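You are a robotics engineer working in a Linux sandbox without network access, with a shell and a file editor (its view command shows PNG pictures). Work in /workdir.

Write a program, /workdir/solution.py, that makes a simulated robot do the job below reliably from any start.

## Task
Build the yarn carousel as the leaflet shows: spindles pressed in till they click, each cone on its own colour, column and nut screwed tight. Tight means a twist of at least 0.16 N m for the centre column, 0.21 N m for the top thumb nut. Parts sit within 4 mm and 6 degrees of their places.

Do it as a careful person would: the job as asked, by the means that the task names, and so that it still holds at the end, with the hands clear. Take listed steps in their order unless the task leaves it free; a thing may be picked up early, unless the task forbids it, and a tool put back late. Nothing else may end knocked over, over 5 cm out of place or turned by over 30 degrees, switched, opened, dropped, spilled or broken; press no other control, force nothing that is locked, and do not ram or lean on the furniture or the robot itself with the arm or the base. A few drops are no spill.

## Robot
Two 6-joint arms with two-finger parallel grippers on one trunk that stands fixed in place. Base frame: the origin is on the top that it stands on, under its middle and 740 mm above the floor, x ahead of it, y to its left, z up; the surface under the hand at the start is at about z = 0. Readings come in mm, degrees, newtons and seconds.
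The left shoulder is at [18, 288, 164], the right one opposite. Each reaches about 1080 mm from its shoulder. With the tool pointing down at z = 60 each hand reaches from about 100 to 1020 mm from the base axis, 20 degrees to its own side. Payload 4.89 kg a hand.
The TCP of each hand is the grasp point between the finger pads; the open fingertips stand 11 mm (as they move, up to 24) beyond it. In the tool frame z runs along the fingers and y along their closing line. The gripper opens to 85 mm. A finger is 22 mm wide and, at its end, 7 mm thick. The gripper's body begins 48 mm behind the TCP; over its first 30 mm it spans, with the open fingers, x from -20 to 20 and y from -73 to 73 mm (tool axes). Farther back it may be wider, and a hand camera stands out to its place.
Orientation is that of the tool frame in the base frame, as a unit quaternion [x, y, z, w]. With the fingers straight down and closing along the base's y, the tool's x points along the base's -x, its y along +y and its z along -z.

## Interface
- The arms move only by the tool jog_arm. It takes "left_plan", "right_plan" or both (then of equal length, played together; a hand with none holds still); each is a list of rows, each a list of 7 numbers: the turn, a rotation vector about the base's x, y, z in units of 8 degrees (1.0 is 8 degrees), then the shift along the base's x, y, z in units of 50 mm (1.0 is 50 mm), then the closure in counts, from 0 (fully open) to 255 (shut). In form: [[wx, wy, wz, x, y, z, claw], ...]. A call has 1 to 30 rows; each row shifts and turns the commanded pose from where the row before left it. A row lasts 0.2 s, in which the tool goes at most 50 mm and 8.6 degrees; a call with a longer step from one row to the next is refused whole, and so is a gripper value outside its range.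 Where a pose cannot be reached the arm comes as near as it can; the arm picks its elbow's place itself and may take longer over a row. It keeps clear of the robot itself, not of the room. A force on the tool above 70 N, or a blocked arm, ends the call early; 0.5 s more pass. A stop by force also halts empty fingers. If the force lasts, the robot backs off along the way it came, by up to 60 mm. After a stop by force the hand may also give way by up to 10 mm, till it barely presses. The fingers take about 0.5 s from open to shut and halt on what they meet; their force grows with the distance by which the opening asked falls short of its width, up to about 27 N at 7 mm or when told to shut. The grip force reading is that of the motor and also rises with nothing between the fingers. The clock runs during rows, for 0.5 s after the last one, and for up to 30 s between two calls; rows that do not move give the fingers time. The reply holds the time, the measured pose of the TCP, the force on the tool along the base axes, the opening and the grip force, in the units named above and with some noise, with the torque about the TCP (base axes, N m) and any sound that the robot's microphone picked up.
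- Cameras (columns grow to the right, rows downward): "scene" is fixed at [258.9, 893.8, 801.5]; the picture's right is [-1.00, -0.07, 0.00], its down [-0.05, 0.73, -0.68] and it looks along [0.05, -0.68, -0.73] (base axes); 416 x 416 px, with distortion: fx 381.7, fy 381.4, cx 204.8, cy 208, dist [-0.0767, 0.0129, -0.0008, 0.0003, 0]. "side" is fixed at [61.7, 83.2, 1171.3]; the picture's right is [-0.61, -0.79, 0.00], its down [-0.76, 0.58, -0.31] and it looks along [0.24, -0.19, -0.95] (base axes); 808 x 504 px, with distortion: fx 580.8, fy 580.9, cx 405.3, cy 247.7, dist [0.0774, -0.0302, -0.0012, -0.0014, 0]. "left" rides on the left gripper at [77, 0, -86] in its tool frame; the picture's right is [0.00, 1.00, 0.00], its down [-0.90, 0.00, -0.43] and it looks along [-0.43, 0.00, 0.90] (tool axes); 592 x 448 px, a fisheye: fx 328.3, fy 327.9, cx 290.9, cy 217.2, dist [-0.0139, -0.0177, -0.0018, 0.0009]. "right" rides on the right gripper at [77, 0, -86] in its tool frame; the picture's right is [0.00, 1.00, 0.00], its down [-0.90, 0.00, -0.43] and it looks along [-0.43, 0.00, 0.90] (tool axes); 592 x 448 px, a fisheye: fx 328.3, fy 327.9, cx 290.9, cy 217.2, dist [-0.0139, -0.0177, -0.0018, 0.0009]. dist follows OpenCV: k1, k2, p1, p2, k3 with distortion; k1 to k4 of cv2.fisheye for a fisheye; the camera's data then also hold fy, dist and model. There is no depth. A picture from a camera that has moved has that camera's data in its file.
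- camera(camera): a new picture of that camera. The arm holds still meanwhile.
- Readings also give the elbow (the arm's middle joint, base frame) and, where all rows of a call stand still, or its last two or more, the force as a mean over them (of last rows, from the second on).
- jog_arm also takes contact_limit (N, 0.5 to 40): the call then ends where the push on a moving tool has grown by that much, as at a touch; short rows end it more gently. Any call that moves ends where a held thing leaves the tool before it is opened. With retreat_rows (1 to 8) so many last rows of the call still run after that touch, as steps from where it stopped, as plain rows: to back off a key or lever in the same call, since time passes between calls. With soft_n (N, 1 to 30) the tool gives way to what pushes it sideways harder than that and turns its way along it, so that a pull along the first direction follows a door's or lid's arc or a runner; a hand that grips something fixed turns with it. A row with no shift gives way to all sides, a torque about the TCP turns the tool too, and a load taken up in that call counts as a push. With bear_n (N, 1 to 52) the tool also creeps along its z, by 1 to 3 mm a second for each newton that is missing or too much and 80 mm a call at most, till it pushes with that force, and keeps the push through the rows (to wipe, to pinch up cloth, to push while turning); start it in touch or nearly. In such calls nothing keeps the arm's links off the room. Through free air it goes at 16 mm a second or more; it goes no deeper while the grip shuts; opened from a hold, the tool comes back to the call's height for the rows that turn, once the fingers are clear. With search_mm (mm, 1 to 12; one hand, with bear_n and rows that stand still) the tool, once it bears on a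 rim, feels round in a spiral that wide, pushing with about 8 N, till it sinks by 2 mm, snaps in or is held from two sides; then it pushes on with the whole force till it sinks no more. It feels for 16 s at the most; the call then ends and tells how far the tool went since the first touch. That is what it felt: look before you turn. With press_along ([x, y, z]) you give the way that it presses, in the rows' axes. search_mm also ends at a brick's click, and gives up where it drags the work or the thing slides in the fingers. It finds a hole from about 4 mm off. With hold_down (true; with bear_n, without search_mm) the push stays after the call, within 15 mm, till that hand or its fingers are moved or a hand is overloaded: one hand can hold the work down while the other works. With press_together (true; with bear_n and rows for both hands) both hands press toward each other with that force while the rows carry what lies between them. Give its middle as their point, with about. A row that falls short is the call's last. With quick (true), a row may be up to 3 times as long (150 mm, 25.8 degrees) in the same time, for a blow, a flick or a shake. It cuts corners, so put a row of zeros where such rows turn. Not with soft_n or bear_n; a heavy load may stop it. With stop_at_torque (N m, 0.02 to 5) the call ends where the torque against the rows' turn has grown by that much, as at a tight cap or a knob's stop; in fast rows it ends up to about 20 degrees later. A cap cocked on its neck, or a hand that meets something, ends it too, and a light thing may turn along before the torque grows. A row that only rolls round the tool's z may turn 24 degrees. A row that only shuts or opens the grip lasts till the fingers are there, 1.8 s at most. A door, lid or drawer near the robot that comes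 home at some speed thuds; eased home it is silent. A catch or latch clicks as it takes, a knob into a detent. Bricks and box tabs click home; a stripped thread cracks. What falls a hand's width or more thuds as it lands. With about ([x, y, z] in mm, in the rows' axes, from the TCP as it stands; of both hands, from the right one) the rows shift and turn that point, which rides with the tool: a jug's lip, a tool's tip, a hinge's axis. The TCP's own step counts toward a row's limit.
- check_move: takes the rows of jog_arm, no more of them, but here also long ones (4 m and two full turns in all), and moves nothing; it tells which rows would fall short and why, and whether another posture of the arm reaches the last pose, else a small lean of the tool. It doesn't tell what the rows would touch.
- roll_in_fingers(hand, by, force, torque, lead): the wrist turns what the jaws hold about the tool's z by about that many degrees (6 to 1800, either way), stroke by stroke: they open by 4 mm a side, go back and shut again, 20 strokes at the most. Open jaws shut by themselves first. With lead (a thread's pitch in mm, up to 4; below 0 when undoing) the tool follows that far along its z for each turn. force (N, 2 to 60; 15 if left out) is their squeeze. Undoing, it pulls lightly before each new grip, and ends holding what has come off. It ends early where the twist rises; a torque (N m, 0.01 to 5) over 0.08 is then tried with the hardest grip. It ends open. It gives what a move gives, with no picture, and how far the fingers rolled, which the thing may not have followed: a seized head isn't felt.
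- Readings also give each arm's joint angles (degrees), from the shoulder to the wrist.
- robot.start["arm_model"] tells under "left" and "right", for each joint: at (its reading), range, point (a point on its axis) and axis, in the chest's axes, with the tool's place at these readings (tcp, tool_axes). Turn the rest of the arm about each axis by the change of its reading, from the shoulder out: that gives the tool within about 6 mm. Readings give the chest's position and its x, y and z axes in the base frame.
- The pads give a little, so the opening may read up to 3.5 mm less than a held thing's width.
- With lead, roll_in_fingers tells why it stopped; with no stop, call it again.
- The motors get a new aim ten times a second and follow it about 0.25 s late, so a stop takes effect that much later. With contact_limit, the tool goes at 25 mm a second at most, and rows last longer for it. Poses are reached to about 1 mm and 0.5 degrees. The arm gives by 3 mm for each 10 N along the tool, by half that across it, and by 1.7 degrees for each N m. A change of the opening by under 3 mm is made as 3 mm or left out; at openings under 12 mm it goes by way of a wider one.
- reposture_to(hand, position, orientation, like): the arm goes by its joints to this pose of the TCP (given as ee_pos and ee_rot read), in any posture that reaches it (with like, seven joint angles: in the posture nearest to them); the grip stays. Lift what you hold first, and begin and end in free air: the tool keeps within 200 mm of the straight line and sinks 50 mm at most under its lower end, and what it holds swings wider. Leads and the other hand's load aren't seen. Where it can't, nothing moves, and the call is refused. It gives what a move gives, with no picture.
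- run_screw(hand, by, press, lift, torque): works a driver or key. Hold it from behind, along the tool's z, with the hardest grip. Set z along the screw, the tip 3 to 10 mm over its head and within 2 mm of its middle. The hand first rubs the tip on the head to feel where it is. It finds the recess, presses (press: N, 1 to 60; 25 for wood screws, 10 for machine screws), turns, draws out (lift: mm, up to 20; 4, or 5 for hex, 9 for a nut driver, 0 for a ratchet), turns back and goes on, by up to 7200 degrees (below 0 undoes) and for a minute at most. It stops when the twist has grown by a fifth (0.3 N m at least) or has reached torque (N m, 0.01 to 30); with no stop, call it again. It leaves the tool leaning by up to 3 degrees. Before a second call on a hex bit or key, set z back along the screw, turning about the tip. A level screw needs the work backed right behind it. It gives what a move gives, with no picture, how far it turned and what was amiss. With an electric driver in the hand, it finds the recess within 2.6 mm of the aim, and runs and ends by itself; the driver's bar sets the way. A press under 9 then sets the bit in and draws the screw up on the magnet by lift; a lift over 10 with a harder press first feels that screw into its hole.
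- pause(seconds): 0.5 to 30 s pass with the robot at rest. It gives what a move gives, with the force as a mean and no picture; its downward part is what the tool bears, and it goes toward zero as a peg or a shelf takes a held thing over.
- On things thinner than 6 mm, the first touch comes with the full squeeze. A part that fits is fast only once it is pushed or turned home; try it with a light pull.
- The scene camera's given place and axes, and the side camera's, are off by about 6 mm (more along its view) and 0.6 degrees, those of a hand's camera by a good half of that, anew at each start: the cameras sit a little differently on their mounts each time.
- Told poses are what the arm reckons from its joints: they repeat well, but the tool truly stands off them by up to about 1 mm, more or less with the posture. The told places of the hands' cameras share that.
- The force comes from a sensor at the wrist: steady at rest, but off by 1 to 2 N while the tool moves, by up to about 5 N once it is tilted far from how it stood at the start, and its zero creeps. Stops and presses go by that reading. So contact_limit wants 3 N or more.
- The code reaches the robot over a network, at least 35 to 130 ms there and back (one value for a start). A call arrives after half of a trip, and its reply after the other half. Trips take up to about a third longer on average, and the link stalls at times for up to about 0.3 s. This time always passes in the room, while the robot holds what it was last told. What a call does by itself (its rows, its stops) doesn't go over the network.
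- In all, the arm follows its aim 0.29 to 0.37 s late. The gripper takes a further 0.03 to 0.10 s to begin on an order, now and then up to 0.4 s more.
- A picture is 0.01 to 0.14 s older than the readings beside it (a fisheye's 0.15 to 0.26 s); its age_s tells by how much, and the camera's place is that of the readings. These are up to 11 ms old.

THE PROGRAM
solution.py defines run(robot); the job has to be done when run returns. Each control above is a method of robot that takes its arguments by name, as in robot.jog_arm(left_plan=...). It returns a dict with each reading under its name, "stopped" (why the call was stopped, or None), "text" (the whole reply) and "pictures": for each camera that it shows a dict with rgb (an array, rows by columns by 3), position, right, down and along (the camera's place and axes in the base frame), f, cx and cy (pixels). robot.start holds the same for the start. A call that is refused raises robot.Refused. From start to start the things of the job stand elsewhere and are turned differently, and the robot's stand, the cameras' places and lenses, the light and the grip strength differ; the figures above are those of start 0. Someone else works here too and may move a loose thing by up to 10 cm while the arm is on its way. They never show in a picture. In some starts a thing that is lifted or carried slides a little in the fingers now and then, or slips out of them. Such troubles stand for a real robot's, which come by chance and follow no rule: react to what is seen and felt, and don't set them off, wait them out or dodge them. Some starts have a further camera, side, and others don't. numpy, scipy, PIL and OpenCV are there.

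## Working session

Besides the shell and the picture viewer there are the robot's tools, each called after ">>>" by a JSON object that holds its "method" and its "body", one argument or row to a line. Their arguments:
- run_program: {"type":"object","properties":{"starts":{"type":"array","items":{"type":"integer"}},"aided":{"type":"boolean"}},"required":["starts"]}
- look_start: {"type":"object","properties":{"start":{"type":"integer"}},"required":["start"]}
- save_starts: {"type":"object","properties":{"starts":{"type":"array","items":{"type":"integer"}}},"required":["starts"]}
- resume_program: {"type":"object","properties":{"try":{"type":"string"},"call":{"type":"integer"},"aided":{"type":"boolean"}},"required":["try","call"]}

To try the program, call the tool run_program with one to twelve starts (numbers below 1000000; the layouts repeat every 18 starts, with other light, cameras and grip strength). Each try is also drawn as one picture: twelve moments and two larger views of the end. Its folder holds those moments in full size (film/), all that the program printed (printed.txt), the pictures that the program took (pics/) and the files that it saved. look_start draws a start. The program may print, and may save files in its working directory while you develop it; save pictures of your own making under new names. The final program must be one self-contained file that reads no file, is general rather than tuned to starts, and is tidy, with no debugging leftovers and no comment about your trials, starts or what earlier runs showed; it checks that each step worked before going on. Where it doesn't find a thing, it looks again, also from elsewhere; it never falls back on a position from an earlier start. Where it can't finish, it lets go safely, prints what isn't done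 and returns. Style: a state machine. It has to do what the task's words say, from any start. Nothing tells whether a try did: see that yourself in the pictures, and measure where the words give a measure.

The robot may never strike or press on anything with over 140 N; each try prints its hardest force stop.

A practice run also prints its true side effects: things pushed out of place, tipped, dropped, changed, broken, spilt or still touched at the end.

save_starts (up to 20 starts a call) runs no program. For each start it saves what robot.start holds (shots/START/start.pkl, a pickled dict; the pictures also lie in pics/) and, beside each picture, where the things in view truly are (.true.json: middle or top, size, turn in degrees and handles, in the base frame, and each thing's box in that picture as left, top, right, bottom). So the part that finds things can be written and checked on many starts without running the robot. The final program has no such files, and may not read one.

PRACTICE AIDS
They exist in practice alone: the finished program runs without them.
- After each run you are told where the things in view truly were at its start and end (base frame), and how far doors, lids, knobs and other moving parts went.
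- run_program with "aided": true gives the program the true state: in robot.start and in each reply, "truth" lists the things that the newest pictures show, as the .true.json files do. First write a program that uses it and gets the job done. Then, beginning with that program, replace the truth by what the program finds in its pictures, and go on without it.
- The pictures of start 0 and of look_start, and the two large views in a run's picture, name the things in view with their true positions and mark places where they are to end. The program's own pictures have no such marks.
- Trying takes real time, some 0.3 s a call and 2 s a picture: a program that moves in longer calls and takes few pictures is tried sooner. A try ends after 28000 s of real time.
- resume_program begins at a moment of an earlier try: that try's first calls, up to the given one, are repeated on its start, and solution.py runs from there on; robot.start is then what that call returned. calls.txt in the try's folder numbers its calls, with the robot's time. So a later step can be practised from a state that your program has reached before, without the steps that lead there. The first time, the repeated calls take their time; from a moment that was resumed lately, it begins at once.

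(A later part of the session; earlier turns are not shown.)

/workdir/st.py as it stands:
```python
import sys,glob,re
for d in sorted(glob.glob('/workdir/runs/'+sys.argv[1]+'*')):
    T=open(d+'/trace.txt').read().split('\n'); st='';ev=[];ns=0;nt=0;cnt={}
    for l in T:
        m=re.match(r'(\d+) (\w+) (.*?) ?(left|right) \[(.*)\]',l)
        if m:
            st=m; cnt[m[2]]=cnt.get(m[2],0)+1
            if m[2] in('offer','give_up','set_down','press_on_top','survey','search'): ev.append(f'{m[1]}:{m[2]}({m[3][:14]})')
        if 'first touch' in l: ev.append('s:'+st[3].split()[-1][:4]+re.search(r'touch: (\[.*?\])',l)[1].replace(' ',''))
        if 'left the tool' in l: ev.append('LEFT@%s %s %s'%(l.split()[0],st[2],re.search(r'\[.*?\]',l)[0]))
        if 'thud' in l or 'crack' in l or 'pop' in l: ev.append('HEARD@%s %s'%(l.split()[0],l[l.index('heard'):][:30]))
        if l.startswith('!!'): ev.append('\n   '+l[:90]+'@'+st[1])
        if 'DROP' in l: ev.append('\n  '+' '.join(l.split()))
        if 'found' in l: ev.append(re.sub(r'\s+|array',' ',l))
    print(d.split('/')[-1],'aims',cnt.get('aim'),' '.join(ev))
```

>>> {"method": "run_program", "body": {
  "starts": [47,48,49,50,51,52,53,54,55,56,57,58],
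  "aided": true
}}

```text
start 47: the program ran to its end; ended at 1467 s after 665 calls; force stops 0; side effects: none; picture: runs/023_start47/film.png
truly, at the start (base frame, mm): iron foot middle [324.0, -91.0, 34.0], turned 1.0 degrees; thrust ring middle [207.0, 265.0, 4.0], turned -124.0 degrees; turntable middle [155.0, 102.0, 17.0], turned 4.0 degrees; yarn cone middle [608.0, -434.0, 32.0], turned -158.0 degrees; yarn cone middle [276.0, -256.0, 32.0], turned -85.0 degrees; yarn cone middle [186.0, -345.0, 32.0], turned -27.0 degrees; yarn cone middle [190.0, -117.0, 32.0], turned -141.0 degrees; yarn cone middle [166.0, -241.0, 32.0], turned -176.0 degrees; yarn cone middle [297.0, -640.0, 32.0], turned 52.0 degrees; yarn guide middle [339.0, 214.0, 8.0], turned 170.0 degrees; felt needle pad middle [254.0, -506.0, 8.0], turned -11.0 degrees; centre column middle [412.0, 101.0, 64.0], turned 38.0 degrees; cone spindle middle [435.0, -275.0, 56.0], turned 0.0 degrees; cone spindle middle [435.0, -317.0, 56.0], turned 0.0 degrees; cone spindle middle [435.0, -359.0, 56.0], turned 0.0 degrees; cone spindle middle [435.0, -401.0, 56.0], turned 0.0 degrees
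truly, at the end (base frame, mm): iron foot middle [324.0, -91.0, 34.0], turned 1.0 degrees; thrust ring middle [324.0, -91.0, 16.0], turned -174.0 degrees; turntable middle [324.0, -91.0, 37.0], turned -1.0 degrees; yarn cone middle [386.0, -92.0, 68.0], turned -82.0 degrees; yarn cone middle [356.0, -38.0, 68.0], turned -106.0 degrees; yarn cone middle [294.0, -37.0, 68.0], turned -3.0 degrees; yarn cone middle [263.0, -90.0, 68.0], turned -124.0 degrees; yarn cone middle [292.0, -144.0, 68.0], turned -70.0 degrees; yarn cone middle [354.0, -146.0, 68.0], turned 155.0 degrees; yarn guide middle [324.0, -91.0, 148.0], turned 118.0 degrees; felt needle pad middle [324.0, -91.0, 164.0], turned 76.0 degrees; centre column middle [324.0, -91.0, 119.0], turned 22.0 degrees; cone spindle middle [386.0, -92.0, 68.0], turned -48.0 degrees; cone spindle middle [356.0, -38.0, 68.0], turned 104.0 degrees; cone spindle middle [294.0, -37.0, 68.0], turned 114.0 degrees; cone spindle middle [262.0, -90.0, 68.0], turned 111.0 degrees
red cone: it is not where it was
blue cone: the carry was cut short
The carousel is built.

start 48: the program ran to its end; ended at 1123 s after 468 calls; force stops 0; side effects: none; picture: runs/023_start48/film.png
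truly, at the start (base frame, mm): iron foot middle [186.0, 108.0, 34.0], turned 94.0 degrees; thrust ring middle [249.0, 467.0, 4.0], turned 160.0 degrees; turntable middle [341.0, 307.0, 17.0], turned 88.0 degrees; yarn cone middle [380.0, 79.0, 32.0], turned 163.0 degrees; yarn cone middle [536.0, -233.0, 32.0], turned -46.0 degrees; yarn cone middle [256.0, -300.0, 32.0], turned -175.0 degrees; yarn cone middle [330.0, -143.0, 32.0], turned -16.0 degrees; yarn cone middle [629.0, -303.0, 32.0], turned -61.0 degrees; yarn cone middle [213.0, -214.0, 32.0], turned -26.0 degrees; yarn guide middle [424.0, 497.0, 8.0], turned 8.0 degrees; felt needle pad middle [353.0, -226.0, 8.0], turned -43.0 degrees; centre column middle [486.0, 352.0, 64.0], turned -18.0 degrees; cone spindle middle [435.0, -75.0, 56.0], turned 0.0 degrees; cone spindle middle [435.0, -117.0, 56.0], turned 0.0 degrees; cone spindle middle [435.0, -159.0, 56.0], turned 0.0 degrees; cone spindle middle [435.0, -201.0, 56.0], turned 0.0 degrees
truly, at the end (base frame, mm): iron foot middle [186.0, 109.0, 34.0], turned 93.0 degrees; thrust ring middle [186.0, 109.0, 16.0], turned 80.0 degrees; turntable middle [186.0, 109.0, 37.0], turned 42.0 degrees; yarn cone middle [232.0, 150.0, 68.0], turned -129.0 degrees; yarn cone middle [173.0, 171.0, 68.0], turned 123.0 degrees; yarn cone middle [127.0, 129.0, 68.0], turned -118.0 degrees; yarn cone middle [139.0, 69.0, 68.0], turned 59.0 degrees; yarn cone middle [199.0, 49.0, 68.0], turned -43.0 degrees; yarn cone middle [245.0, 90.0, 68.0], turned 26.0 degrees; yarn guide middle [186.0, 109.0, 148.0], turned -81.0 degrees; felt needle pad middle [186.0, 109.0, 164.0], turned 7.0 degrees; centre column middle [186.0, 109.0, 119.0], turned -76.0 degrees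; cone spindle middle [232.0, 150.0, 68.0], turned 57.0 degrees; cone spindle middle [173.0, 170.0, 69.0], turned 62.0 degrees; cone spindle middle [127.0, 129.0, 68.0], turned 5.0 degrees; cone spindle middle [140.0, 68.0, 68.0], turned 3.0 degrees
The carousel is built.

start 49: the program ran to its end; ended at 1288 s after 517 calls; force stops 0; side effects: none; picture: runs/023_start49/film.png
truly, at the start (base frame, mm): iron foot middle [361.0, -53.0, 34.0], turned 177.0 degrees; thrust ring middle [448.0, 310.0, 4.0], turned -169.0 degrees; turntable middle [198.0, 182.0, 17.0], turned -73.0 degrees; yarn cone middle [95.0, -185.0, 32.0], turned -133.0 degrees; yarn cone middle [345.0, -215.0, 32.0], turned 27.0 degrees; yarn cone middle [575.0, -353.0, 32.0], turned -93.0 degrees; yarn cone middle [398.0, -556.0, 32.0], turned 146.0 degrees; yarn cone middle [216.0, -215.0, 32.0], turned 46.0 degrees; yarn cone middle [91.0, -87.0, 32.0], turned 177.0 degrees; yarn guide middle [292.0, 435.0, 8.0], turned -90.0 degrees; felt needle pad middle [294.0, -420.0, 8.0], turned 80.0 degrees; centre column middle [466.0, 241.0, 64.0], turned -20.0 degrees; cone spindle middle [430.0, -179.0, 56.0], turned -4.0 degrees; cone spindle middle [427.0, -221.0, 56.0], turned -4.0 degrees; cone spindle middle [424.0, -263.0, 56.0], turned -4.0 degrees; cone spindle middle [421.0, -305.0, 56.0], turned -4.0 degrees
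truly, at the end (base frame, mm): iron foot middle [361.0, -53.0, 34.0], turned 177.0 degrees; thrust ring middle [361.0, -53.0, 16.0], turned 165.0 degrees; turntable middle [361.0, -53.0, 37.0], turned -89.0 degrees; yarn cone middle [363.0, -114.0, 68.0], turned -148.0 degrees; yarn cone middle [416.0, -82.0, 68.0], turned 48.0 degrees; yarn cone middle [414.0, -20.0, 68.0], turned -24.0 degrees; yarn cone middle [360.0, 10.0, 68.0], turned -175.0 degrees; yarn cone middle [307.0, -22.0, 68.0], turned 70.0 degrees; yarn cone middle [307.0, -85.0, 68.0], turned -139.0 degrees; yarn guide middle [361.0, -52.0, 148.0], turned 152.0 degrees; felt needle pad middle [361.0, -53.0, 164.0], turned 143.0 degrees; centre column middle [361.0, -53.0, 119.0], turned -81.0 degrees; cone spindle middle [363.0, -115.0, 68.0], turned -52.0 degrees; cone spindle middle [416.0, -82.0, 68.0], turned -43.0 degrees; cone spindle middle [414.0, -20.0, 68.0], turned -44.0 degrees; cone spindle middle [360.0, 9.0, 68.0], turned 117.0 degrees
yarn guide: the carry was cut short
The carousel is built.

start 50: the program ran to its end; ended at 1239 s after 567 calls; force stops 0; side effects: none; picture: runs/023_start50/film.png
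truly, at the start (base frame, mm): iron foot middle [303.0, -126.0, 34.0], turned 4.0 degrees; thrust ring middle [252.0, 273.0, 4.0], turned -142.0 degrees; turntable middle [217.0, 87.0, 17.0], turned -7.0 degrees; yarn cone middle [327.0, -595.0, 32.0], turned -85.0 degrees; yarn cone middle [394.0, -271.0, 32.0], turned 103.0 degrees; yarn cone middle [202.0, -529.0, 32.0], turned -147.0 degrees; yarn cone middle [445.0, -167.0, 32.0], turned 40.0 degrees; yarn cone middle [481.0, -406.0, 32.0], turned 111.0 degrees; yarn cone middle [152.0, -211.0, 32.0], turned -164.0 degrees; yarn guide middle [420.0, 389.0, 8.0], turned 54.0 degrees; felt needle pad middle [59.0, -165.0, 8.0], turned -99.0 degrees; centre column middle [467.0, 102.0, 64.0], turned 4.0 degrees; cone spindle middle [290.0, -339.0, 56.0], turned 26.0 degrees; cone spindle middle [309.0, -377.0, 56.0], turned 26.0 degrees; cone spindle middle [327.0, -415.0, 56.0], turned 26.0 degrees; cone spindle middle [345.0, -453.0, 56.0], turned 26.0 degrees
truly, at the end (base frame, mm): iron foot middle [303.0, -126.0, 34.0], turned 4.0 degrees; thrust ring middle [302.0, -126.0, 16.0], turned 165.0 degrees; turntable middle [303.0, -125.0, 37.0], turned -17.0 degrees; yarn cone middle [363.0, -143.0, 68.0], turned 37.0 degrees; yarn cone middle [348.0, -83.0, 68.0], turned 57.0 degrees; yarn cone middle [289.0, -64.0, 68.0], turned -85.0 degrees; yarn cone middle [244.0, -107.0, 68.0], turned 81.0 degrees; yarn cone middle [258.0, -167.0, 68.0], turned 81.0 degrees; yarn cone middle [317.0, -186.0, 68.0], turned -167.0 degrees; yarn guide middle [303.0, -125.0, 148.0], turned -19.0 degrees; felt needle pad middle [303.0, -126.0, 164.0], turned -135.0 degrees; centre column middle [303.0, -126.0, 119.0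], turned -20.0 degrees; cone spindle middle [362.0, -143.0, 68.0], turned 88.0 degrees; cone spindle middle [348.0, -83.0, 68.0], turned 102.0 degrees; cone spindle middle [289.0, -65.0, 68.0], turned 106.0 degrees; cone spindle middle [243.0, -107.0, 68.0], turned 106.0 degrees
The carousel is built.

start 51: the program ran to its end; ended at 1241 s after 546 calls; force stops 0; side effects: none; picture: runs/023_start51/film.png
truly, at the start (base frame, mm): iron foot middle [273.0, -57.0, 34.0], turned -12.0 degrees; thrust ring middle [263.0, 429.0, 4.0], turned -86.0 degrees; turntable middle [109.0, 209.0, 17.0], turned 82.0 degrees; yarn cone middle [392.0, 189.0, 32.0], turned 58.0 degrees; yarn cone middle [220.0, -201.0, 32.0], turned -98.0 degrees; yarn cone middle [346.0, -311.0, 32.0], turned -71.0 degrees; yarn cone middle [507.0, -387.0, 32.0], turned -75.0 degrees; yarn cone middle [473.0, -513.0, 32.0], turned 25.0 degrees; yarn cone middle [344.0, -558.0, 32.0], turned 102.0 degrees; yarn guide middle [487.0, 357.0, 8.0], turned -167.0 degrees; felt needle pad middle [319.0, -228.0, 8.0], turned -28.0 degrees; centre column middle [488.0, 216.0, 64.0], turned -23.0 degrees; cone spindle middle [431.0, -184.0, 56.0], turned 3.0 degrees; cone spindle middle [433.0, -226.0, 56.0], turned 3.0 degrees; cone spindle middle [435.0, -268.0, 56.0], turned 3.0 degrees; cone spindle middle [438.0, -310.0, 56.0], turned 3.0 degrees
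truly, at the end (base frame, mm): iron foot middle [273.0, -57.0, 34.0], turned -12.0 degrees; thrust ring middle [273.0, -58.0, 16.0], turned -165.0 degrees; turntable middle [273.0, -57.0, 37.0], turned 71.0 degrees; yarn cone middle [293.0, 1.0, 68.0], turned 24.0 degrees; yarn cone middle [232.0, -10.0, 68.0], turned -87.0 degrees; yarn cone middle [212.0, -69.0, 68.0], turned 3.0 degrees; yarn cone middle [253.0, -117.0, 68.0], turned -78.0 degrees; yarn cone middle [314.0, -104.0, 68.0], turned 86.0 degrees; yarn cone middle [334.0, -46.0, 68.0], turned -114.0 degrees; yarn guide middle [273.0, -57.0, 148.0], turned 71.0 degrees; felt needle pad middle [273.0, -58.0, 164.0], turned 6.0 degrees; centre column middle [273.0, -57.0, 119.0], turned -64.0 degrees; cone spindle middle [293.0, 1.0, 68.0], turned -21.0 degrees; cone spindle middle [232.0, -11.0, 68.0], turned -15.0 degrees; cone spindle middle [212.0, -69.0, 68.0], turned -15.0 degrees; cone spindle middle [253.0, -116.0, 68.0], turned 116.0 degrees
The carousel is built.

start 52: the program ran to its end; ended at 1189 s after 515 calls; force stops 0; side effects: none; picture: runs/023_start52/film.png
truly, at the start (base frame, mm): iron foot middle [283.0, -107.0, 34.0], turned 0.0 degrees; thrust ring middle [332.0, 233.0, 4.0], turned 94.0 degrees; turntable middle [144.0, 117.0, 17.0], turned 2.0 degrees; yarn cone middle [218.0, -319.0, 32.0], turned -133.0 degrees; yarn cone middle [433.0, -130.0, 32.0], turned 78.0 degrees; yarn cone middle [302.0, -231.0, 32.0], turned -106.0 degrees; yarn cone middle [139.0, -538.0, 32.0], turned 27.0 degrees; yarn cone middle [310.0, -649.0, 32.0], turned -169.0 degrees; yarn cone middle [579.0, -379.0, 32.0], turned -16.0 degrees; yarn guide middle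 [447.0, 221.0, 8.0], turned 165.0 degrees; felt needle pad middle [338.0, -495.0, 8.0], turned 49.0 degrees; centre column middle [389.0, 84.0, 64.0], turned 4.0 degrees; cone spindle middle [435.0, -275.0, 56.0], turned 0.0 degrees; cone spindle middle [435.0, -317.0, 56.0], turned 0.0 degrees; cone spindle middle [435.0, -359.0, 56.0], turned 0.0 degrees; cone spindle middle [435.0, -401.0, 56.0], turned 0.0 degrees
truly, at the end (base frame, mm): iron foot middle [282.0, -108.0, 34.0], turned 0.0 degrees; thrust ring middle [282.0, -108.0, 16.0], turned 51.0 degrees; turntable middle [282.0, -107.0, 37.0], turned 3.0 degrees; yarn cone middle [345.0, -104.0, 68.0], turned -100.0 degrees; yarn cone middle [311.0, -52.0, 68.0], turned 39.0 degrees; yarn cone middle [248.0, -55.0, 68.0], turned -162.0 degrees; yarn cone middle [220.0, -110.0, 68.0], turned 164.0 degrees; yarn cone middle [255.0, -163.0, 68.0], turned -129.0 degrees; yarn cone middle [317.0, -159.0, 68.0], turned 67.0 degrees; yarn guide middle [282.0, -107.0, 148.0], turned 120.0 degrees; felt needle pad middle [282.0, -108.0, 164.0], turned 128.0 degrees; centre column middle [282.0, -108.0, 119.0], turned -5.0 degrees; cone spindle middle [344.0, -104.0, 68.0], turned -41.0 degrees; cone spindle middle [310.0, -52.0, 68.0], turned 113.0 degrees; cone spindle middle [248.0, -56.0, 68.0], turned 125.0 degrees; cone spindle middle [220.0, -111.0, 68.0], turned 117.0 degrees
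The carousel is built.

start 53: the program ran to its end; ended at 1501 s after 657 calls; force stops 0; side effects: none; picture: runs/023_start53/film.png
truly, at the start (base frame, mm): iron foot middle [283.0, 7.0, 34.0], turned 6.0 degrees; thrust ring middle [251.0, 441.0, 4.0], turned 95.0 degrees; turntable middle [302.0, 249.0, 17.0], turned -111.0 degrees; yarn cone middle [415.0, 8.0, 32.0], turned -25.0 degrees; yarn cone middle [165.0, -145.0, 32.0], turned 22.0 degrees; yarn cone middle [394.0, -487.0, 32.0], turned -134.0 degrees; yarn cone middle [206.0, -226.0, 32.0], turned -24.0 degrees; yarn cone middle [528.0, -285.0, 32.0], turned 3.0 degrees; yarn cone middle [106.0, -42.0, 32.0], turned 27.0 degrees; yarn guide middle [542.0, 417.0, 8.0], turned 80.0 degrees; felt needle pad middle [514.0, -394.0, 8.0], turned -46.0 degrees; centre column middle [522.0, 278.0, 64.0], turned 8.0 degrees; cone spindle middle [402.0, -217.0, 56.0], turned -27.0 degrees; cone spindle middle [383.0, -255.0, 56.0], turned -27.0 degrees; cone spindle middle [364.0, -292.0, 56.0], turned -27.0 degrees; cone spindle middle [345.0, -330.0, 56.0], turned -27.0 degrees
truly, at the end (base frame, mm): iron foot middle [282.0, 7.0, 34.0], turned 6.0 degrees; thrust ring middle [282.0, 6.0, 16.0], turned 43.0 degrees; turntable middle [283.0, 6.0, 37.0], turned -139.0 degrees; yarn cone middle [237.0, -34.0, 68.0], turned 49.0 degrees; yarn cone middle [295.0, -54.0, 68.0], turned -10.0 degrees; yarn cone middle [341.0, -13.0, 68.0], turned -55.0 degrees; yarn cone middle [330.0, 47.0, 68.0], turned 71.0 degrees; yarn cone middle [272.0, 67.0, 68.0], turned -16.0 degrees; yarn cone middle [224.0, 26.0, 68.0], turned -38.0 degrees; yarn guide middle [282.0, 7.0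, 148.0], turned -19.0 degrees; felt needle pad middle [282.0, 6.0, 164.0], turned 11.0 degrees; centre column middle [282.0, 7.0, 119.0], turned 80.0 degrees; cone spindle middle [236.0, -34.0, 68.0], turned -19.0 degrees; cone spindle middle [295.0, -54.0, 68.0], turned -30.0 degrees; cone spindle middle [342.0, -14.0, 68.0], turned -36.0 degrees; cone spindle middle [329.0, 47.0, 68.0], turned -25.0 degrees
thrust ring: the hand was stopped
centre column: it did not go on
centre column: it is not seen
The carousel is built.

start 54: the program ran to its end; ended at 1258 s after 525 calls; force stops 0; side effects: none; picture: runs/023_start54/film.png
truly, at the start (base frame, mm): iron foot middle [372.0, 73.0, 34.0], turned -5.0 degrees; thrust ring middle [326.0, 562.0, 4.0], turned -24.0 degrees; turntable middle [250.0, 345.0, 17.0], turned -84.0 degrees; yarn cone middle [218.0, 33.0, 32.0], turned -105.0 degrees; yarn cone middle [137.0, -294.0, 32.0], turned 117.0 degrees; yarn cone middle [634.0, -176.0, 32.0], turned -30.0 degrees; yarn cone middle [254.0, -335.0, 32.0], turned 9.0 degrees; yarn cone middle [109.0, 68.0, 32.0], turned -72.0 degrees; yarn cone middle [133.0, -111.0, 32.0], turned -108.0 degrees; yarn guide middle [549.0, 450.0, 8.0], turned 4.0 degrees; felt needle pad middle [336.0, -129.0, 8.0], turned -169.0 degrees; centre column middle [463.0, 314.0, 64.0], turned -33.0 degrees; cone spindle middle [420.0, -115.0, 56.0], turned 8.0 degrees; cone spindle middle [426.0, -156.0, 56.0], turned 8.0 degrees; cone spindle middle [432.0, -198.0, 56.0], turned 8.0 degrees; cone spindle middle [438.0, -239.0, 56.0], turned 8.0 degrees
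truly, at the end (base frame, mm): iron foot middle [371.0, 73.0, 34.0], turned -5.0 degrees; thrust ring middle [371.0, 72.0, 16.0], turned -107.0 degrees; turntable middle [371.0, 73.0, 37.0], turned -126.0 degrees; yarn cone middle [336.0, 23.0, 68.0], turned -173.0 degrees; yarn cone middle [397.0, 16.0, 68.0], turned 97.0 degrees; yarn cone middle [434.0, 66.0, 68.0], turned -91.0 degrees; yarn cone middle [408.0, 123.0, 68.0], turned 1.0 degrees; yarn cone middle [346.0, 130.0, 68.0], turned 35.0 degrees; yarn cone middle [310.0, 80.0, 68.0], turned -76.0 degrees; yarn guide middle [372.0, 72.0, 148.0], turned -6.0 degrees; felt needle pad middle [371.0, 72.0, 164.0], turned -143.0 degrees; centre column middle [371.0, 73.0, 119.0], turned -61.0 degrees; cone spindle middle [335.0, 23.0, 68.0], turned 32.0 degrees; cone spindle middle [397.0, 16.0, 68.0], turned -28.0 degrees; cone spindle middle [433.0, 66.0, 68.0], turned 106.0 degrees; cone spindle middle [408.0, 123.0, 68.0], turned 105.0 degrees
The carousel is built.

start 55: the program ran to its end; ended at 1287 s after 552 calls; force stops 0; side effects: none; picture: runs/023_start55/film.png
truly, at the start (base frame, mm): iron foot middle [306.0, 79.0, 34.0], turned 4.0 degrees; thrust ring middle [219.0, 501.0, 4.0], turned 56.0 degrees; turntable middle [261.0, 314.0, 17.0], turned 30.0 degrees; yarn cone middle [252.0, -312.0, 32.0], turned 104.0 degrees; yarn cone middle [257.0, -48.0, 32.0], turned -147.0 degrees; yarn cone middle [522.0, -257.0, 32.0], turned 41.0 degrees; yarn cone middle [95.0, -93.0, 32.0], turned 142.0 degrees; yarn cone middle [314.0, -199.0, 32.0], turned -87.0 degrees; yarn cone middle [552.0, -383.0, 32.0], turned -87.0 degrees; yarn guide middle [384.0, 555.0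, 8.0], turned -151.0 degrees; felt needle pad middle [384.0, -359.0, 8.0], turned -141.0 degrees; centre column middle [527.0, 344.0, 64.0], turned 28.0 degrees; cone spindle middle [435.0, -75.0, 56.0], turned 0.0 degrees; cone spindle middle [435.0, -117.0, 56.0], turned 0.0 degrees; cone spindle middle [435.0, -159.0, 56.0], turned 0.0 degrees; cone spindle middle [435.0, -201.0, 56.0], turned 0.0 degrees
truly, at the end (base frame, mm): iron foot middle [306.0, 80.0, 34.0], turned 4.0 degrees; thrust ring middle [306.0, 80.0, 16.0], turned -45.0 degrees; turntable middle [307.0, 79.0, 37.0], turned -15.0 degrees; yarn cone middle [367.0, 63.0, 68.0], turned 170.0 degrees; yarn cone middle [351.0, 123.0, 68.0], turned -82.0 degrees; yarn cone middle [291.0, 139.0, 68.0], turned 58.0 degrees; yarn cone middle [247.0, 95.0, 68.0], turned 125.0 degrees; yarn cone middle [263.0, 35.0, 68.0], turned 9.0 degrees; yarn cone middle [323.0, 19.0, 68.0], turned -56.0 degrees; yarn guide middle [306.0, 80.0, 148.0], turned 102.0 degrees; felt needle pad middle [306.0, 79.0, 164.0], turned -100.0 degrees; centre column middle [306.0, 80.0, 119.0], turned -6.0 degrees; cone spindle middle [367.0, 63.0, 68.0], turned 39.0 degrees; cone spindle middle [350.0, 123.0, 68.0], turned 40.0 degrees; cone spindle middle [290.0, 139.0, 68.0], turned -19.0 degrees; cone spindle middle [247.0, 95.0, 68.0], turned -17.0 degrees
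The carousel is built.

start 56: the program ran to its end; ended at 1401 s after 627 calls; force stops 0; side effects: none; picture: runs/023_start56/film.png
truly, at the start (base frame, mm): iron foot middle [245.0, -48.0, 34.0], turned -1.0 degrees; thrust ring middle [236.0, 394.0, 4.0], turned -135.0 degrees; turntable middle [130.0, 216.0, 17.0], turned -18.0 degrees; yarn cone middle [418.0, -382.0, 32.0], turned 172.0 degrees; yarn cone middle [389.0, -71.0, 32.0], turned 33.0 degrees; yarn cone middle [384.0, -155.0, 32.0], turned 49.0 degrees; yarn cone middle [88.0, -125.0, 32.0], turned 123.0 degrees; yarn cone middle [237.0, -330.0, 32.0], turned 22.0 degrees; yarn cone middle [521.0, -253.0, 32.0], turned 19.0 degrees; yarn guide middle [471.0, 367.0, 8.0], turned -20.0 degrees; felt needle pad middle [495.0, -403.0, 8.0], turned -46.0 degrees; centre column middle [385.0, 218.0, 64.0], turned 31.0 degrees; cone spindle middle [340.0, -232.0, 56.0], turned -5.0 degrees; cone spindle middle [336.0, -274.0, 56.0], turned -5.0 degrees; cone spindle middle [333.0, -316.0, 56.0], turned -5.0 degrees; cone spindle middle [330.0, -358.0, 56.0], turned -5.0 degrees
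truly, at the end (base frame, mm): iron foot middle [245.0, -48.0, 34.0], turned -1.0 degrees; thrust ring middle [245.0, -48.0, 16.0], turned 150.0 degrees; turntable middle [245.0, -47.0, 37.0], turned -39.0 degrees; yarn cone middle [294.0, -86.0, 68.0], turned -141.0 degrees; yarn cone middle [304.0, -25.0, 68.0], turned 91.0 degrees; yarn cone middle [255.0, 15.0, 68.0], turned 31.0 degrees; yarn cone middle [197.0, -7.0, 68.0], turned 124.0 degrees; yarn cone middle [188.0, -69.0, 68.0], turned 102.0 degrees; yarn cone middle [236.0, -108.0, 68.0], turned 16.0 degrees; yarn guide middle [245.0, -48.0, 148.0], turned -44.0 degrees; felt needle pad middle [244.0, -48.0, 164.0], turned 11.0 degrees; centre column middle [245.0, -48.0, 119.0], turned -8.0 degrees; cone spindle middle [293.0, -86.0, 68.0], turned -42.0 degrees; cone spindle middle [303.0, -25.0, 68.0], turned -34.0 degrees; cone spindle middle [255.0, 14.0, 68.0], turned 122.0 degrees; cone spindle middle [197.0, -8.0, 68.0], turned 137.0 degrees
thumb nut: the hand was stopped
thumb nut: the carry was cut short
The carousel is built.

start 57: the program ran to its end; ended at 1361 s after 608 calls; force stops 0; side effects: none; picture: runs/023_start57/film.png
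truly, at the start (base frame, mm): iron foot middle [175.0, -12.0, 34.0], turned -90.0 degrees; thrust ring middle [310.0, 390.0, 4.0], turned -75.0 degrees; turntable middle [256.0, 184.0, 17.0], turned 4.0 degrees; yarn cone middle [259.0, -131.0, 32.0], turned 88.0 degrees; yarn cone middle [441.0, 29.0, 32.0], turned 27.0 degrees; yarn cone middle [349.0, -446.0, 32.0], turned -91.0 degrees; yarn cone middle [320.0, 18.0, 32.0], turned 30.0 degrees; yarn cone middle [610.0, -340.0, 32.0], turned 127.0 degrees; yarn cone middle [178.0, -208.0, 32.0], turned 134.0 degrees; yarn guide middle [536.0, 401.0, 8.0], turned -62.0 degrees; felt needle pad middle [531.0, -258.0, 8.0], turned 9.0 degrees; centre column middle [435.0, 186.0, 64.0], turned -28.0 degrees; cone spindle middle [452.0, -97.0, 56.0], turned -10.0 degrees; cone spindle middle [445.0, -139.0, 56.0], turned -10.0 degrees; cone spindle middle [437.0, -180.0, 56.0], turned -10.0 degrees; cone spindle middle [430.0, -221.0, 56.0], turned -10.0 degrees
truly, at the end (base frame, mm): iron foot middle [175.0, -12.0, 34.0], turned -90.0 degrees; thrust ring middle [175.0, -12.0, 16.0], turned -29.0 degrees; turntable middle [175.0, -11.0, 37.0], turned -26.0 degrees; yarn cone middle [231.0, -38.0, 68.0], turned 100.0 degrees; yarn cone middle [227.0, 24.0, 68.0], turned 93.0 degrees; yarn cone middle [171.0, 50.0, 68.0], turned -53.0 degrees; yarn cone middle [119.0, 17.0, 68.0], turned 16.0 degrees; yarn cone middle [123.0, -45.0, 68.0], turned -122.0 degrees; yarn cone middle [179.0, -74.0, 68.0], turned 118.0 degrees; yarn guide middle [175.0, -12.0, 148.0], turned -145.0 degrees; felt needle pad middle [175.0, -12.0, 164.0], turned 62.0 degrees; centre column middle [175.0, -12.0, 119.0], turned -73.0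 degrees; cone spindle middle [230.0, -39.0, 68.0], turned -21.0 degrees; cone spindle middle [226.0, 23.0, 68.0], turned -14.0 degrees; cone spindle middle [171.0, 51.0, 68.0], turned -11.0 degrees; cone spindle middle [119.0, 16.0, 68.0], turned -38.0 degrees
thrust ring: it is not where it was
spindle on green: it did not find its socket
The carousel is built.

start 58: the program ran to its end; ended at 947 s after 566 calls; force stops 0; side effects: none; picture: runs/023_start58/film.png
truly, at the start (base frame, mm): iron foot middle [214.0, 144.0, 34.0], turned -175.0 degrees; thrust ring middle [153.0, 579.0, 4.0], turned 29.0 degrees; turntable middle [272.0, 391.0, 17.0], turned 86.0 degrees; yarn cone middle [364.0, 168.0, 32.0], turned -42.0 degrees; yarn cone middle [130.0, -51.0, 32.0], turned 151.0 degrees; yarn cone middle [156.0, -149.0, 32.0], turned 123.0 degrees; yarn cone middle [277.0, -207.0, 32.0], turned 32.0 degrees; yarn cone middle [340.0, 78.0, 32.0], turned -171.0 degrees; yarn cone middle [544.0, -203.0, 32.0], turned 165.0 degrees; yarn guide middle [295.0, 591.0, 8.0], turned -70.0 degrees; felt needle pad middle [183.0, -263.0, 8.0], turned 109.0 degrees; centre column middle [520.0, 335.0, 64.0], turned -31.0 degrees; cone spindle middle [393.0, -27.0, 56.0], turned 1.0 degrees; cone spindle middle [393.0, -69.0, 56.0], turned 1.0 degrees; cone spindle middle [394.0, -111.0, 56.0], turned 1.0 degrees; cone spindle middle [394.0, -153.0, 56.0], turned 1.0 degrees
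truly, at the end (base frame, mm): iron foot middle [214.0, 144.0, 34.0], turned -175.0 degrees; turntable middle [214.0, 145.0, 37.0], turned 19.0 degrees; yarn cone middle [273.0, 165.0, 68.0], turned -75.0 degrees; yarn cone middle [227.0, 206.0, 68.0], turned -167.0 degrees; yarn cone middle [159.0, -140.0, 32.0], turned 106.0 degrees; yarn cone middle [277.0, -207.0, 32.0], turned 32.0 degrees; yarn cone middle [340.0, 78.0, 32.0], turned -171.0 degrees; yarn cone middle [544.0, -203.0, 32.0], turned 165.0 degrees; yarn guide middle [295.0, 591.0, 8.0], turned -70.0 degrees; felt needle pad middle [183.0, -263.0, 8.0], turned 109.0 degrees; centre column middle [520.0, 335.0, 64.0], turned -31.0 degrees; cone spindle middle [273.0, 165.0, 68.0], turned 50.0 degrees; cone spindle middle [226.0, 206.0, 68.0], turned 46.0 degrees; cone spindle middle [167.0, 185.0, 68.0], turned 39.0 degrees; cone spindle middle [155.0, 124.0, 68.0], turned 2.0 degrees; cone spindle middle [202.0, 84.0, 68.0], turned -12.0 degrees
Not done: yellow cone, green cone, blue cone, purple cone, centre column, yarn guide, felt pad, thumb nut
```

```bash
cd /workdir && python3 st.py 023; cat tv.sh
```

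```text
023_start47 aims 24 72:set_down(thrust ring) 
   !! red cone: it is not where it was@300 303:survey(red cone) 406:set_down(yellow cone) 465:set_down(blue cone) LEFT@482 carry [194.9, -191.2, 176.7] HEARD@482 heard: thud / stopped in row 1 
   !! blue cone: the carry was cut short@480 484:search(blue cone)  found ( ([ 166.6, -193. , 0. ]),  ([ 0., 0., 100.])) 610:set_down(felt pad) s:pad[2.2,1.6,-20.6] s:nut[0.8,0.9,-2.5] 
   !! The carousel is built.@665
023_start48 aims 20 72:set_down(thrust ring) s:ring[0.0,0.1,-39.8] s:turn[-0.8,-0.3,0.0] HEARD@274 heard: pop / stopped in row 9  s:pad[0.4,-0.8,-25.4] 435:set_down(thumb nut) s:nut[1.1,-0.9,-2.6] 
   !! The carousel is built.@468
023_start49 aims 21 s:ring[-0.2,-1.3,-0.1] 398:set_down(yarn guide) LEFT@417 carry [366.0, 186.2, 215.8] HEARD@417 heard: thud / stopped in row 9 
   !! yarn guide: the carry was cut short@415 419:search(yarn guide)  found ( ([360.3, 204.1, 0. ]),  ([ 0., 0., 100.])) 464:set_down(felt pad) s:nut[1.2,0.5,-2.3] 
   !! The carousel is built.@517
023_start50 aims 22 72:set_down(thrust ring) 351:set_down(yellow cone) HEARD@415 heard: pop 431:set_down(purple cone) 516:set_down(felt pad) s:pad[0.7,-0.7,-25.3] 
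   !! The carousel is built.@567
023_start51 aims 21 72:set_down(thrust ring) 111:set_down(turntable) s:turn[-0.6,0.6,-18.0] s:pad[-0.2,0.5,-15.2] 513:set_down(thumb nut) s:nut[0.7,2.4,-3.8] 
   !! The carousel is built.@546
023_start52 aims 21 s:turn[-0.8,0.3,-32.2] 266:set_down(red cone) 342:set_down(green cone) s:pad[-0.2,-0.9,-25.5] 483:set_down(thumb nut) 
   !! The carousel is built.@515
023_start53 aims 21 LEFT@72 take [251.1, 441.0, 41.1] 
   !! thrust ring: the hand was stopped@67 74:search(thrust ring)  found ( ([249.9, 435.5, 0. ]),  ([ 0., 0., 100.])) 97:set_down(thrust ring) s:colu[-0.6,0.0,-0.9] 
   !! centre column: it did not go on@399 408:search(centre column)  found None 
   !! centre column: it is not seen@408 425:survey(centre column) 472:search(centre column)  found ( ([266.9, 23.3, 52.4]),  ([-62.6, 77.8, -5. ])) 498:set_down(centre column) 505:search(centre column)  found ( ([339. , 198. , 13.5]),  ([ 3.9, 99.9, -0.3])) 526:offer(centre column) s:colu[-1.1,0.5,-6.6] s:pad[-2.1,0.8,-27.2] 625:set_down(thumb nut) 
   !! The carousel is built.@657
023_start54 aims 22 96:set_down(turntable) 214:press_on_top(spindle on gre) 300:set_down(orange cone) 359:set_down(green cone) s:nut[0.8,1.5,-2.5] 
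   !! The carousel is built.@525
023_start55 aims 22 74:set_down(thrust ring) 112:set_down(turntable) 316:set_down(red cone) s:pad[-1.2,2.1,-26.9] 518:set_down(thumb nut) s:nut[0.0,3.0,-3.9] 
   !! The carousel is built.@552
023_start56 aims 23 74:set_down(thrust ring) s:ring[-0.3,0.6,-40.1] 111:set_down(turntable) 425:set_down(blue cone) s:pad[-0.9,0.0,-25.0] 548:set_down(thumb nut) 
   !! thumb nut: the hand was stopped@548 552:set_down(thumb nut) LEFT@569 carry [374.5, -472.3, 156.6] HEARD@569 heard: thud / stopped in row 1 
   !! thumb nut: the carry was cut short@567 571:search(thumb nut)  found ( ([ 344.6, -532. , 0. ]),  ([ 0., 0., 100.])) 
   !! The carousel is built.@627
023_start57 aims 21 75:set_down(thrust ring) 
   !! thrust ring: it is not where it was@86 89:survey(thrust ring) 205:press_on_top(spindle on ora) 234:press_on_top(spindle on yel) 
   !! spindle on green: it did not find its socket@257 575:set_down(thumb nut) s:nut[0.9,1.3,-2.7] 
   !! The carousel is built.@608
023_start58 aims 28 72:set_down(thrust ring) 110:set_down(turntable) 330:set_down(yellow cone) 345:set_down(yellow cone) 360:set_down(yellow cone) 375:set_down(yellow cone) 390:set_down(yellow cone) 405:set_down(yellow cone) 420:set_down(yellow cone) 435:set_down(yellow cone) 450:set_down(yellow cone) 465:set_down(yellow cone) 480:set_down(yellow cone) 495:set_down(yellow cone) 510:set_down(yellow cone) 525:set_down(yellow cone) 542:set_down(yellow cone) 557:set_down(yellow cone) 564:give_up(yellow cone) 
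   !! Not done: yellow cone, green cone, blue cone, purple cone, centre column, yarn guide, f@566
#!/bin/bash
# tv.sh run from to
awk -v a=$2 -v b=$3 '{n=($1~/^[0-9]+$/)?$1:n; if(n>=a&&n<=b)print}' /workdir/runs/$1/trace.txt | grep -v " choose \|^   pic" | sed -e 's/stopped in row.*as much as was asked.*/CONTACT/' -e 's/stopped in row [0-9]* ([a-z]* hand)//' -e 's/the [a-z]* tool went since the first touch/went/' -e 's/  */ /g' | cut -c1-${4:-170}
```

```bash
cd /workdir && ./tv.sh 023_start58 316 362; echo ------; ./tv.sh 023_start53 385 410 200; echo -----; ./tv.sh 023_start48 262 280 200; echo ----; ./tv.sh 023_start50 405 420 200
```

```text
 316 left 548.6 [226.4, 205.6, 91.6] F [0.2, -0.2, 0.5] op 32.8 [9.0] head pan, tilt: [20.2, 68.8]
 317 left 550.9 [226.6, 205.5, 87.0] F [0.2, -0.8, 1.4] op 32.8 [5.0] head pan, tilt: [20.2, 68.8] / CONTACT
 held [ 0.1 -0.2 51.2] 0.1 under 35.8 op 32.8
317 release orange cone left [226.6 205.5 87. -18.6 -0. ]
 318 left 552.4 [226.6, 205.5, 87.0] F [-0.1, -0.4, 0.3] op 48.0 [] head pan, tilt: [20.2, 68.8]
 319 left 554.7 [225.8, 205.7, 145.0] F [0.1, -0.1, 0.1] op 48.0 [] head pan, tilt: [20.2, 68.8]
319 verify orange cone left [226.6 205.5 145. -18.6 -0. ]
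320 approach yellow cone left [226.6 205.5 145. -18.6 -0. ]
 322 left 558.9 [426.3, 518.9, 399.6] F [0.3, -0.7, 0.0] op 48.0 [] head pan, tilt: [20.2, 68.8]
 324 right 563.5 [157.8, -148.3, 111.6] F [0.0, -0.9, 0.3] op 55.6 [] head pan, tilt: [20.2, 68.8]
324 aim yellow cone right [ 157.2 -148.5 112.2 45. 0. ]
325 take yellow cone right [ 157.2 -148.5 112.2 45. 0. ]
 326 right 564.6 [157.8, -148.3, 111.6] F [0.0, -0.6, 0.3] op 55.6 [] head pan, tilt: [20.2, 68.8]
 327 right 568.9 [157.5, -148.2, 50.6] F [-0.5, -0.7, 0.4] op 55.6 [8.0] head pan, tilt: [20.2, 68.8]
 329 right 571.3 [157.4, -148.2, 50.7] F [-0.2, -0.7, 0.7] op 32.8 [] head pan, tilt: [20.2, 68.8]
 330 right 573.8 [157.2, -148.6, 80.5] F [-0.1, -0.5, -0.6] op 32.8 [12.0] head pan, tilt: [20.2, 68.8]
 held [ 1. 0. 50.6] 0.2 under 29.9 op 32.8
330 carry yellow cone right [ 156.8 -148.3 81.2 45. 0. ]
330 set_down yellow cone right [ 156.8 -148.3 81.2 45. 0. ]
 332 right 577.0 [160.7, -139.4, 72.4] F [-0.1, -0.3, 0.4] op 32.8 [] head pan, tilt: [20.2, 68.8]
 334 right 578.9 [160.1, -139.6, 57.7] F [-0.2, -0.5, 0.3] op 32.8 [6.0] head pan, tilt: [20.2, 68.8]
 335 right 581.4 [160.1, -139.5, 50.7] F [0.1, -0.2, 0.5] op 32.8 [4.0] head pan, tilt: [20.2, 68.8] / CONTACT
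 336 right 582.9 [160.1, -139.6, 50.7] F [-0.1, -0.6, 0.6] op 48.0 [] head pan, tilt: [20.2, 68.8]
 337 right 585.2 [160.6, -139.5, 109.0] F [0.2, -0.6, -0.8] op 48.0 [] head pan, tilt: [20.2, 68.8]
337 approach yellow cone right [ 160.1 -139.6 109. 41.9 0.6]
 339 right 587.2 [160.5, -139.6, 112.2] F [-0.7, -0.3, -0.4] op 56.0 [] head pan, tilt: [20.2, 68.8]
339 aim yellow cone right [ 160. -140. 112.2 45. 0. ]
340 take yellow cone right [ 160. -140. 112.2 45. 0. ]
 341 right 588.2 [160.5, -139.6, 112.2] F [-0.4, -0.1, -0.4] op 56.0 [] head pan, tilt: [20.2, 68.8]
 342 right 592.5 [160.6, -139.8, 51.5] F [-0.2, -0.8, 0.6] op 56.0 [8.0] head pan, tilt: [20.2, 68.8]
 344 right 594.8 [160.7, -139.8, 51.6] F [-0.3, -0.7, 0.4] op 32.0 [] head pan, tilt: [20.2, 68.8]
 345 right 597.3 [160.2, -140.1, 81.3] F [-0.4, -0.4, -0.5] op 32.0 [12.0] head pan, tilt: [20.2, 68.8]
 held [ 0.5 -0. 51.5] -0.3 under 29.8 op 32.0
345 carry yellow cone right [ 160.3 -140.2 81.2 45. 0. ]
345 set_down yellow cone right [ 160.3 -140.2 81.2 45. 0. ]
 347 right 600.5 [160.8, -139.4, 73.6] F [-0.1, -0.5, 0.2] op 32.0 [] head pan, tilt: [20.2, 68.8]
 349 right 602.4 [160.5, -138.6, 59.5] F [0.3, -0.5, 0.1] op 32.0 [6.0] head pan, tilt: [20.2, 68.8]
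 350 right 604.9 [160.8, -138.4, 51.5] F [-0.2, -0.6, 1.0] op 32.0 [4.0] head pan, tilt: [20.2, 68.8] / CONTACT
 351 right 606.4 [160.8, -138.4, 51.5] F [-0.1, -0.4, 0.6] op 47.2 [] head pan, tilt: [20.2, 68.8]
 352 right 608.7 [160.2, -138.5, 109.1] F [0.3, -0.8, -0.3] op 47.2 [] head pan, tilt: [20.2, 68.8]
352 approach yellow cone right [ 160.8 -138.4 109. 48. -0.6]
 354 right 610.7 [159.5, -140.3, 112.5] F [0.0, -0.5, -0.6] op 55.2 [] head pan, tilt: [20.2, 68.8]
354 aim yellow cone right [ 160. -140. 112.2 45. 0. ]
355 take yellow cone right [ 160. -140. 112.2 45. 0. ]
 356 right 611.7 [160.7, -139.8, 112.5] F [-0.2, -0.8, -0.1] op 55.2 [] head pan, tilt: [20.2, 68.8]
 357 right 616.0 [160.4, -139.7, 51.0] F [-0.2, -0.5, 0.4] op 55.2 [8.0] head pan, tilt: [20.2, 68.8]
 359 right 618.5 [160.4, -139.7, 51.0] F [-0.4, -0.2, 0.6] op 32.4 [] head pan, tilt: [20.2, 68.8]
 360 right 620.8 [160.2, -139.9, 81.2] F [-0.1, -0.3, -0.2] op 32.4 [12.0] head pan, tilt: [20.2, 68.8]
 held [ 0.1 0. 51. ] 0.3 under 30.2 op 32.4
360 carry yellow cone right [ 160.5 -139.4 81.2 45. 0. ]
360 set_down yellow cone right [ 160.5 -139.4 81.2 45. 0. ]
 362 right 624.0 [159.4, -140.0, 73.4] F [-0.3, -0.1, 0.1] op 32.4 [] head pan, tilt: [20.2, 68.8]
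------
385 verify purple cone right [224.9 24.5 145. 72. 0.5]
386 approach centre column right [224.9 24.5 145. 72. 0.5]
390 aim centre column left [520.9 277.2 175.4 0. 0. ]
391 take centre column left [520.9 277.2 175.4 0. 0. ]
 393 left 707.9 [521.6, 277.9, 86.7] F [-0.3, -0.1, 0.3] op 50.5 [8.0] 
 396 left 712.5 [521.6, 277.7, 116.9] F [0.3, 0.1, -0.6] op 27.2 [12.0] 
 held [-0.6 -0. 86.7] -0.3 under 30.2 op 27.2
396 carry centre column left [521.3 278. 117.4 0. 0. ]
398 align centre column left [284.2 5.4 179.7 -41.9 -0.3]
 held [-0.6 -0. 86.7] -0.3 under 92.4 op 27.2
399 insert centre column left [284.2 5.4 179.7 -41.9 -0.3]
 403 left 724.4 [282.6, 7.1, 156.0] F [0.1, 0.3, 0.5] op 27.2 [5.0] CONTACT
 404 left 741.7 [282.1, 7.2, 155.1] F [3.0, 11.3, 6.9] op 27.5 [6.0, 4.0, [0, 0, -1]] went: [-0.6, 0.0, -0.9]
 held [-0.6 -0. 86.7] -0.3 under 68.4 op 27.5
!! centre column: it did not go on
404 recover centre column left [282.1 7.2 155.1 -41.7 -0.1]
 405 left 743.2 [281.6, 5.7, 155.3] F [1.0, 1.2, -0.4] op 27.5 [10.0] CONTACT
 406 left 744.4 [281.6, 4.8, 155.6] F [2.1, 2.8, 0.5] op 27.5 [4.0] CONTACT
408 search centre column left [281.1 4.3 240.9 -41.5 -0.1]
 found None
 cpu 32
!! centre column: it is not seen
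-----
 262 right 460.8 [535.5, -231.5, 51.0] F [0.8, 0.2, 0.2] op 55.2 [8.0] 
 265 right 465.4 [535.5, -231.4, 81.0] F [0.2, -0.2, -0.4] op 33.2 [12.0] 
 held [ 0.2 0. 51. ] -0.0 under 30.0 op 33.2
265 carry orange cone right [ 535.5 -231.4 81.2 -75. 0. ]
268 align orange cone right [173.5 170.3 187.5 64.8 -0. ]
 held [ 0.2 0. 51. ] -0.0 under 136.4 op 33.2
269 insert orange cone right [173.5 170.3 187.5 64.8 -0. ]
 273 right 480.0 [173.0, 169.7, 156.3] F [0.2, -0.6, 1.3] op 33.2 [5.0] CONTACT
 held [ 0.2 0. 51. ] -0.0 under 105.3 op 33.2
273 slide_home orange cone right [173. 169.7 156.3 64.5 -0.5]
 274 right 482.3 [173.1, 170.8, 137.9] F [0.4, 0.3, -0.1] op 32.9 [9.0] heard: pop / CONTACT
 275 right 487.8 [172.6, 170.7, 110.3] F [0.3, 0.0, 0.1] op 32.9 [5.0] 
 276 right 492.6 [172.7, 169.9, 88.5] F [-0.3, -1.0, 1.8] op 32.9 [5.0] CONTACT
 held [ 0.2 0. 51. ] -0.0 under 37.5 op 32.9
276 release orange cone right [172.7 169.9 88.5 65. -0.2]
278 verify orange cone right [172.5 170.2 145. 65. 0.1]
279 approach yellow cone right [172.5 170.2 145. 65. 0.1]
 check ["right hand would fall short: row 15 (row 15: the arm would meet the robot's body; short by 5.0 mm and 0.0 degrees; no clear postur"]
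 check ["right hand would fall short: row 15 (row 15: the arm would meet the robot's body; short by 5.0 mm and 0.0 degrees; no clear postur"]
----
 407 right 679.0 [480.4, -405.1, 80.8] F [0.5, 0.1, -1.0] op 33.5 [12.0] 
 held [-0.4 0. 51. ] 0.1 under 29.8 op 33.5
407 carry blue cone right [ 480.9 -404.8 81.2 -15. 0. ]
409 align blue cone right [ 257.4 -166.9 187.5 -44.6 0.1]
 held [-0.4 0. 51. ] 0.1 under 136.3 op 33.5
410 insert blue cone right [ 257.4 -166.9 187.5 -44.6 0.1]
 414 right 690.8 [257.5, -166.9, 155.5] F [-0.7, 0.3, 0.2] op 33.5 [5.0] 
 held [-0.4 0. 51. ] 0.1 under 104.5 op 33.5
414 slide_home blue cone right [ 258.2 -166.5 155.5 -44.6 0.1]
 415 right 695.0 [257.8, -166.1, 91.1] F [-0.2, 0.3, -0.2] op 33.5 [9.0] heard: pop
 416 right 697.1 [258.0, -166.4, 87.1] F [-0.2, -0.5, 0.5] op 33.5 [5.0] CONTACT
 held [-0.4 0. 51. ] 0.1 under 36.1 op 33.5
416 release blue cone right [ 258. -166.4 87.1 -44.7 0.3]
418 verify blue cone right [ 258. -166.4 145. -44.7 0.3]
419 approach purple cone right [ 258. -166.4 145. -44.7 0.3]
 check ["right hand would fall short: row 15 (row 15: the arm would meet the robot's body; short by 5.0 mm and 0.0 degrees; no clear postur"]
 check ["right hand would fall short: row 15 (row 15: the arm would meet the robot's body; short by 4.0 mm and 0.0 degrees; no clear postur"]
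 check ["right hand would fall short: row 15 (row 15: the arm would meet the robot's body; short by 5.0 mm and 0.0 degrees; no clear postur"]
 check ["right hand would fall short: row 15 (row 15: the arm would meet the robot's body; short by 5.0 mm and 0.0 degrees; no clear postur"]
```

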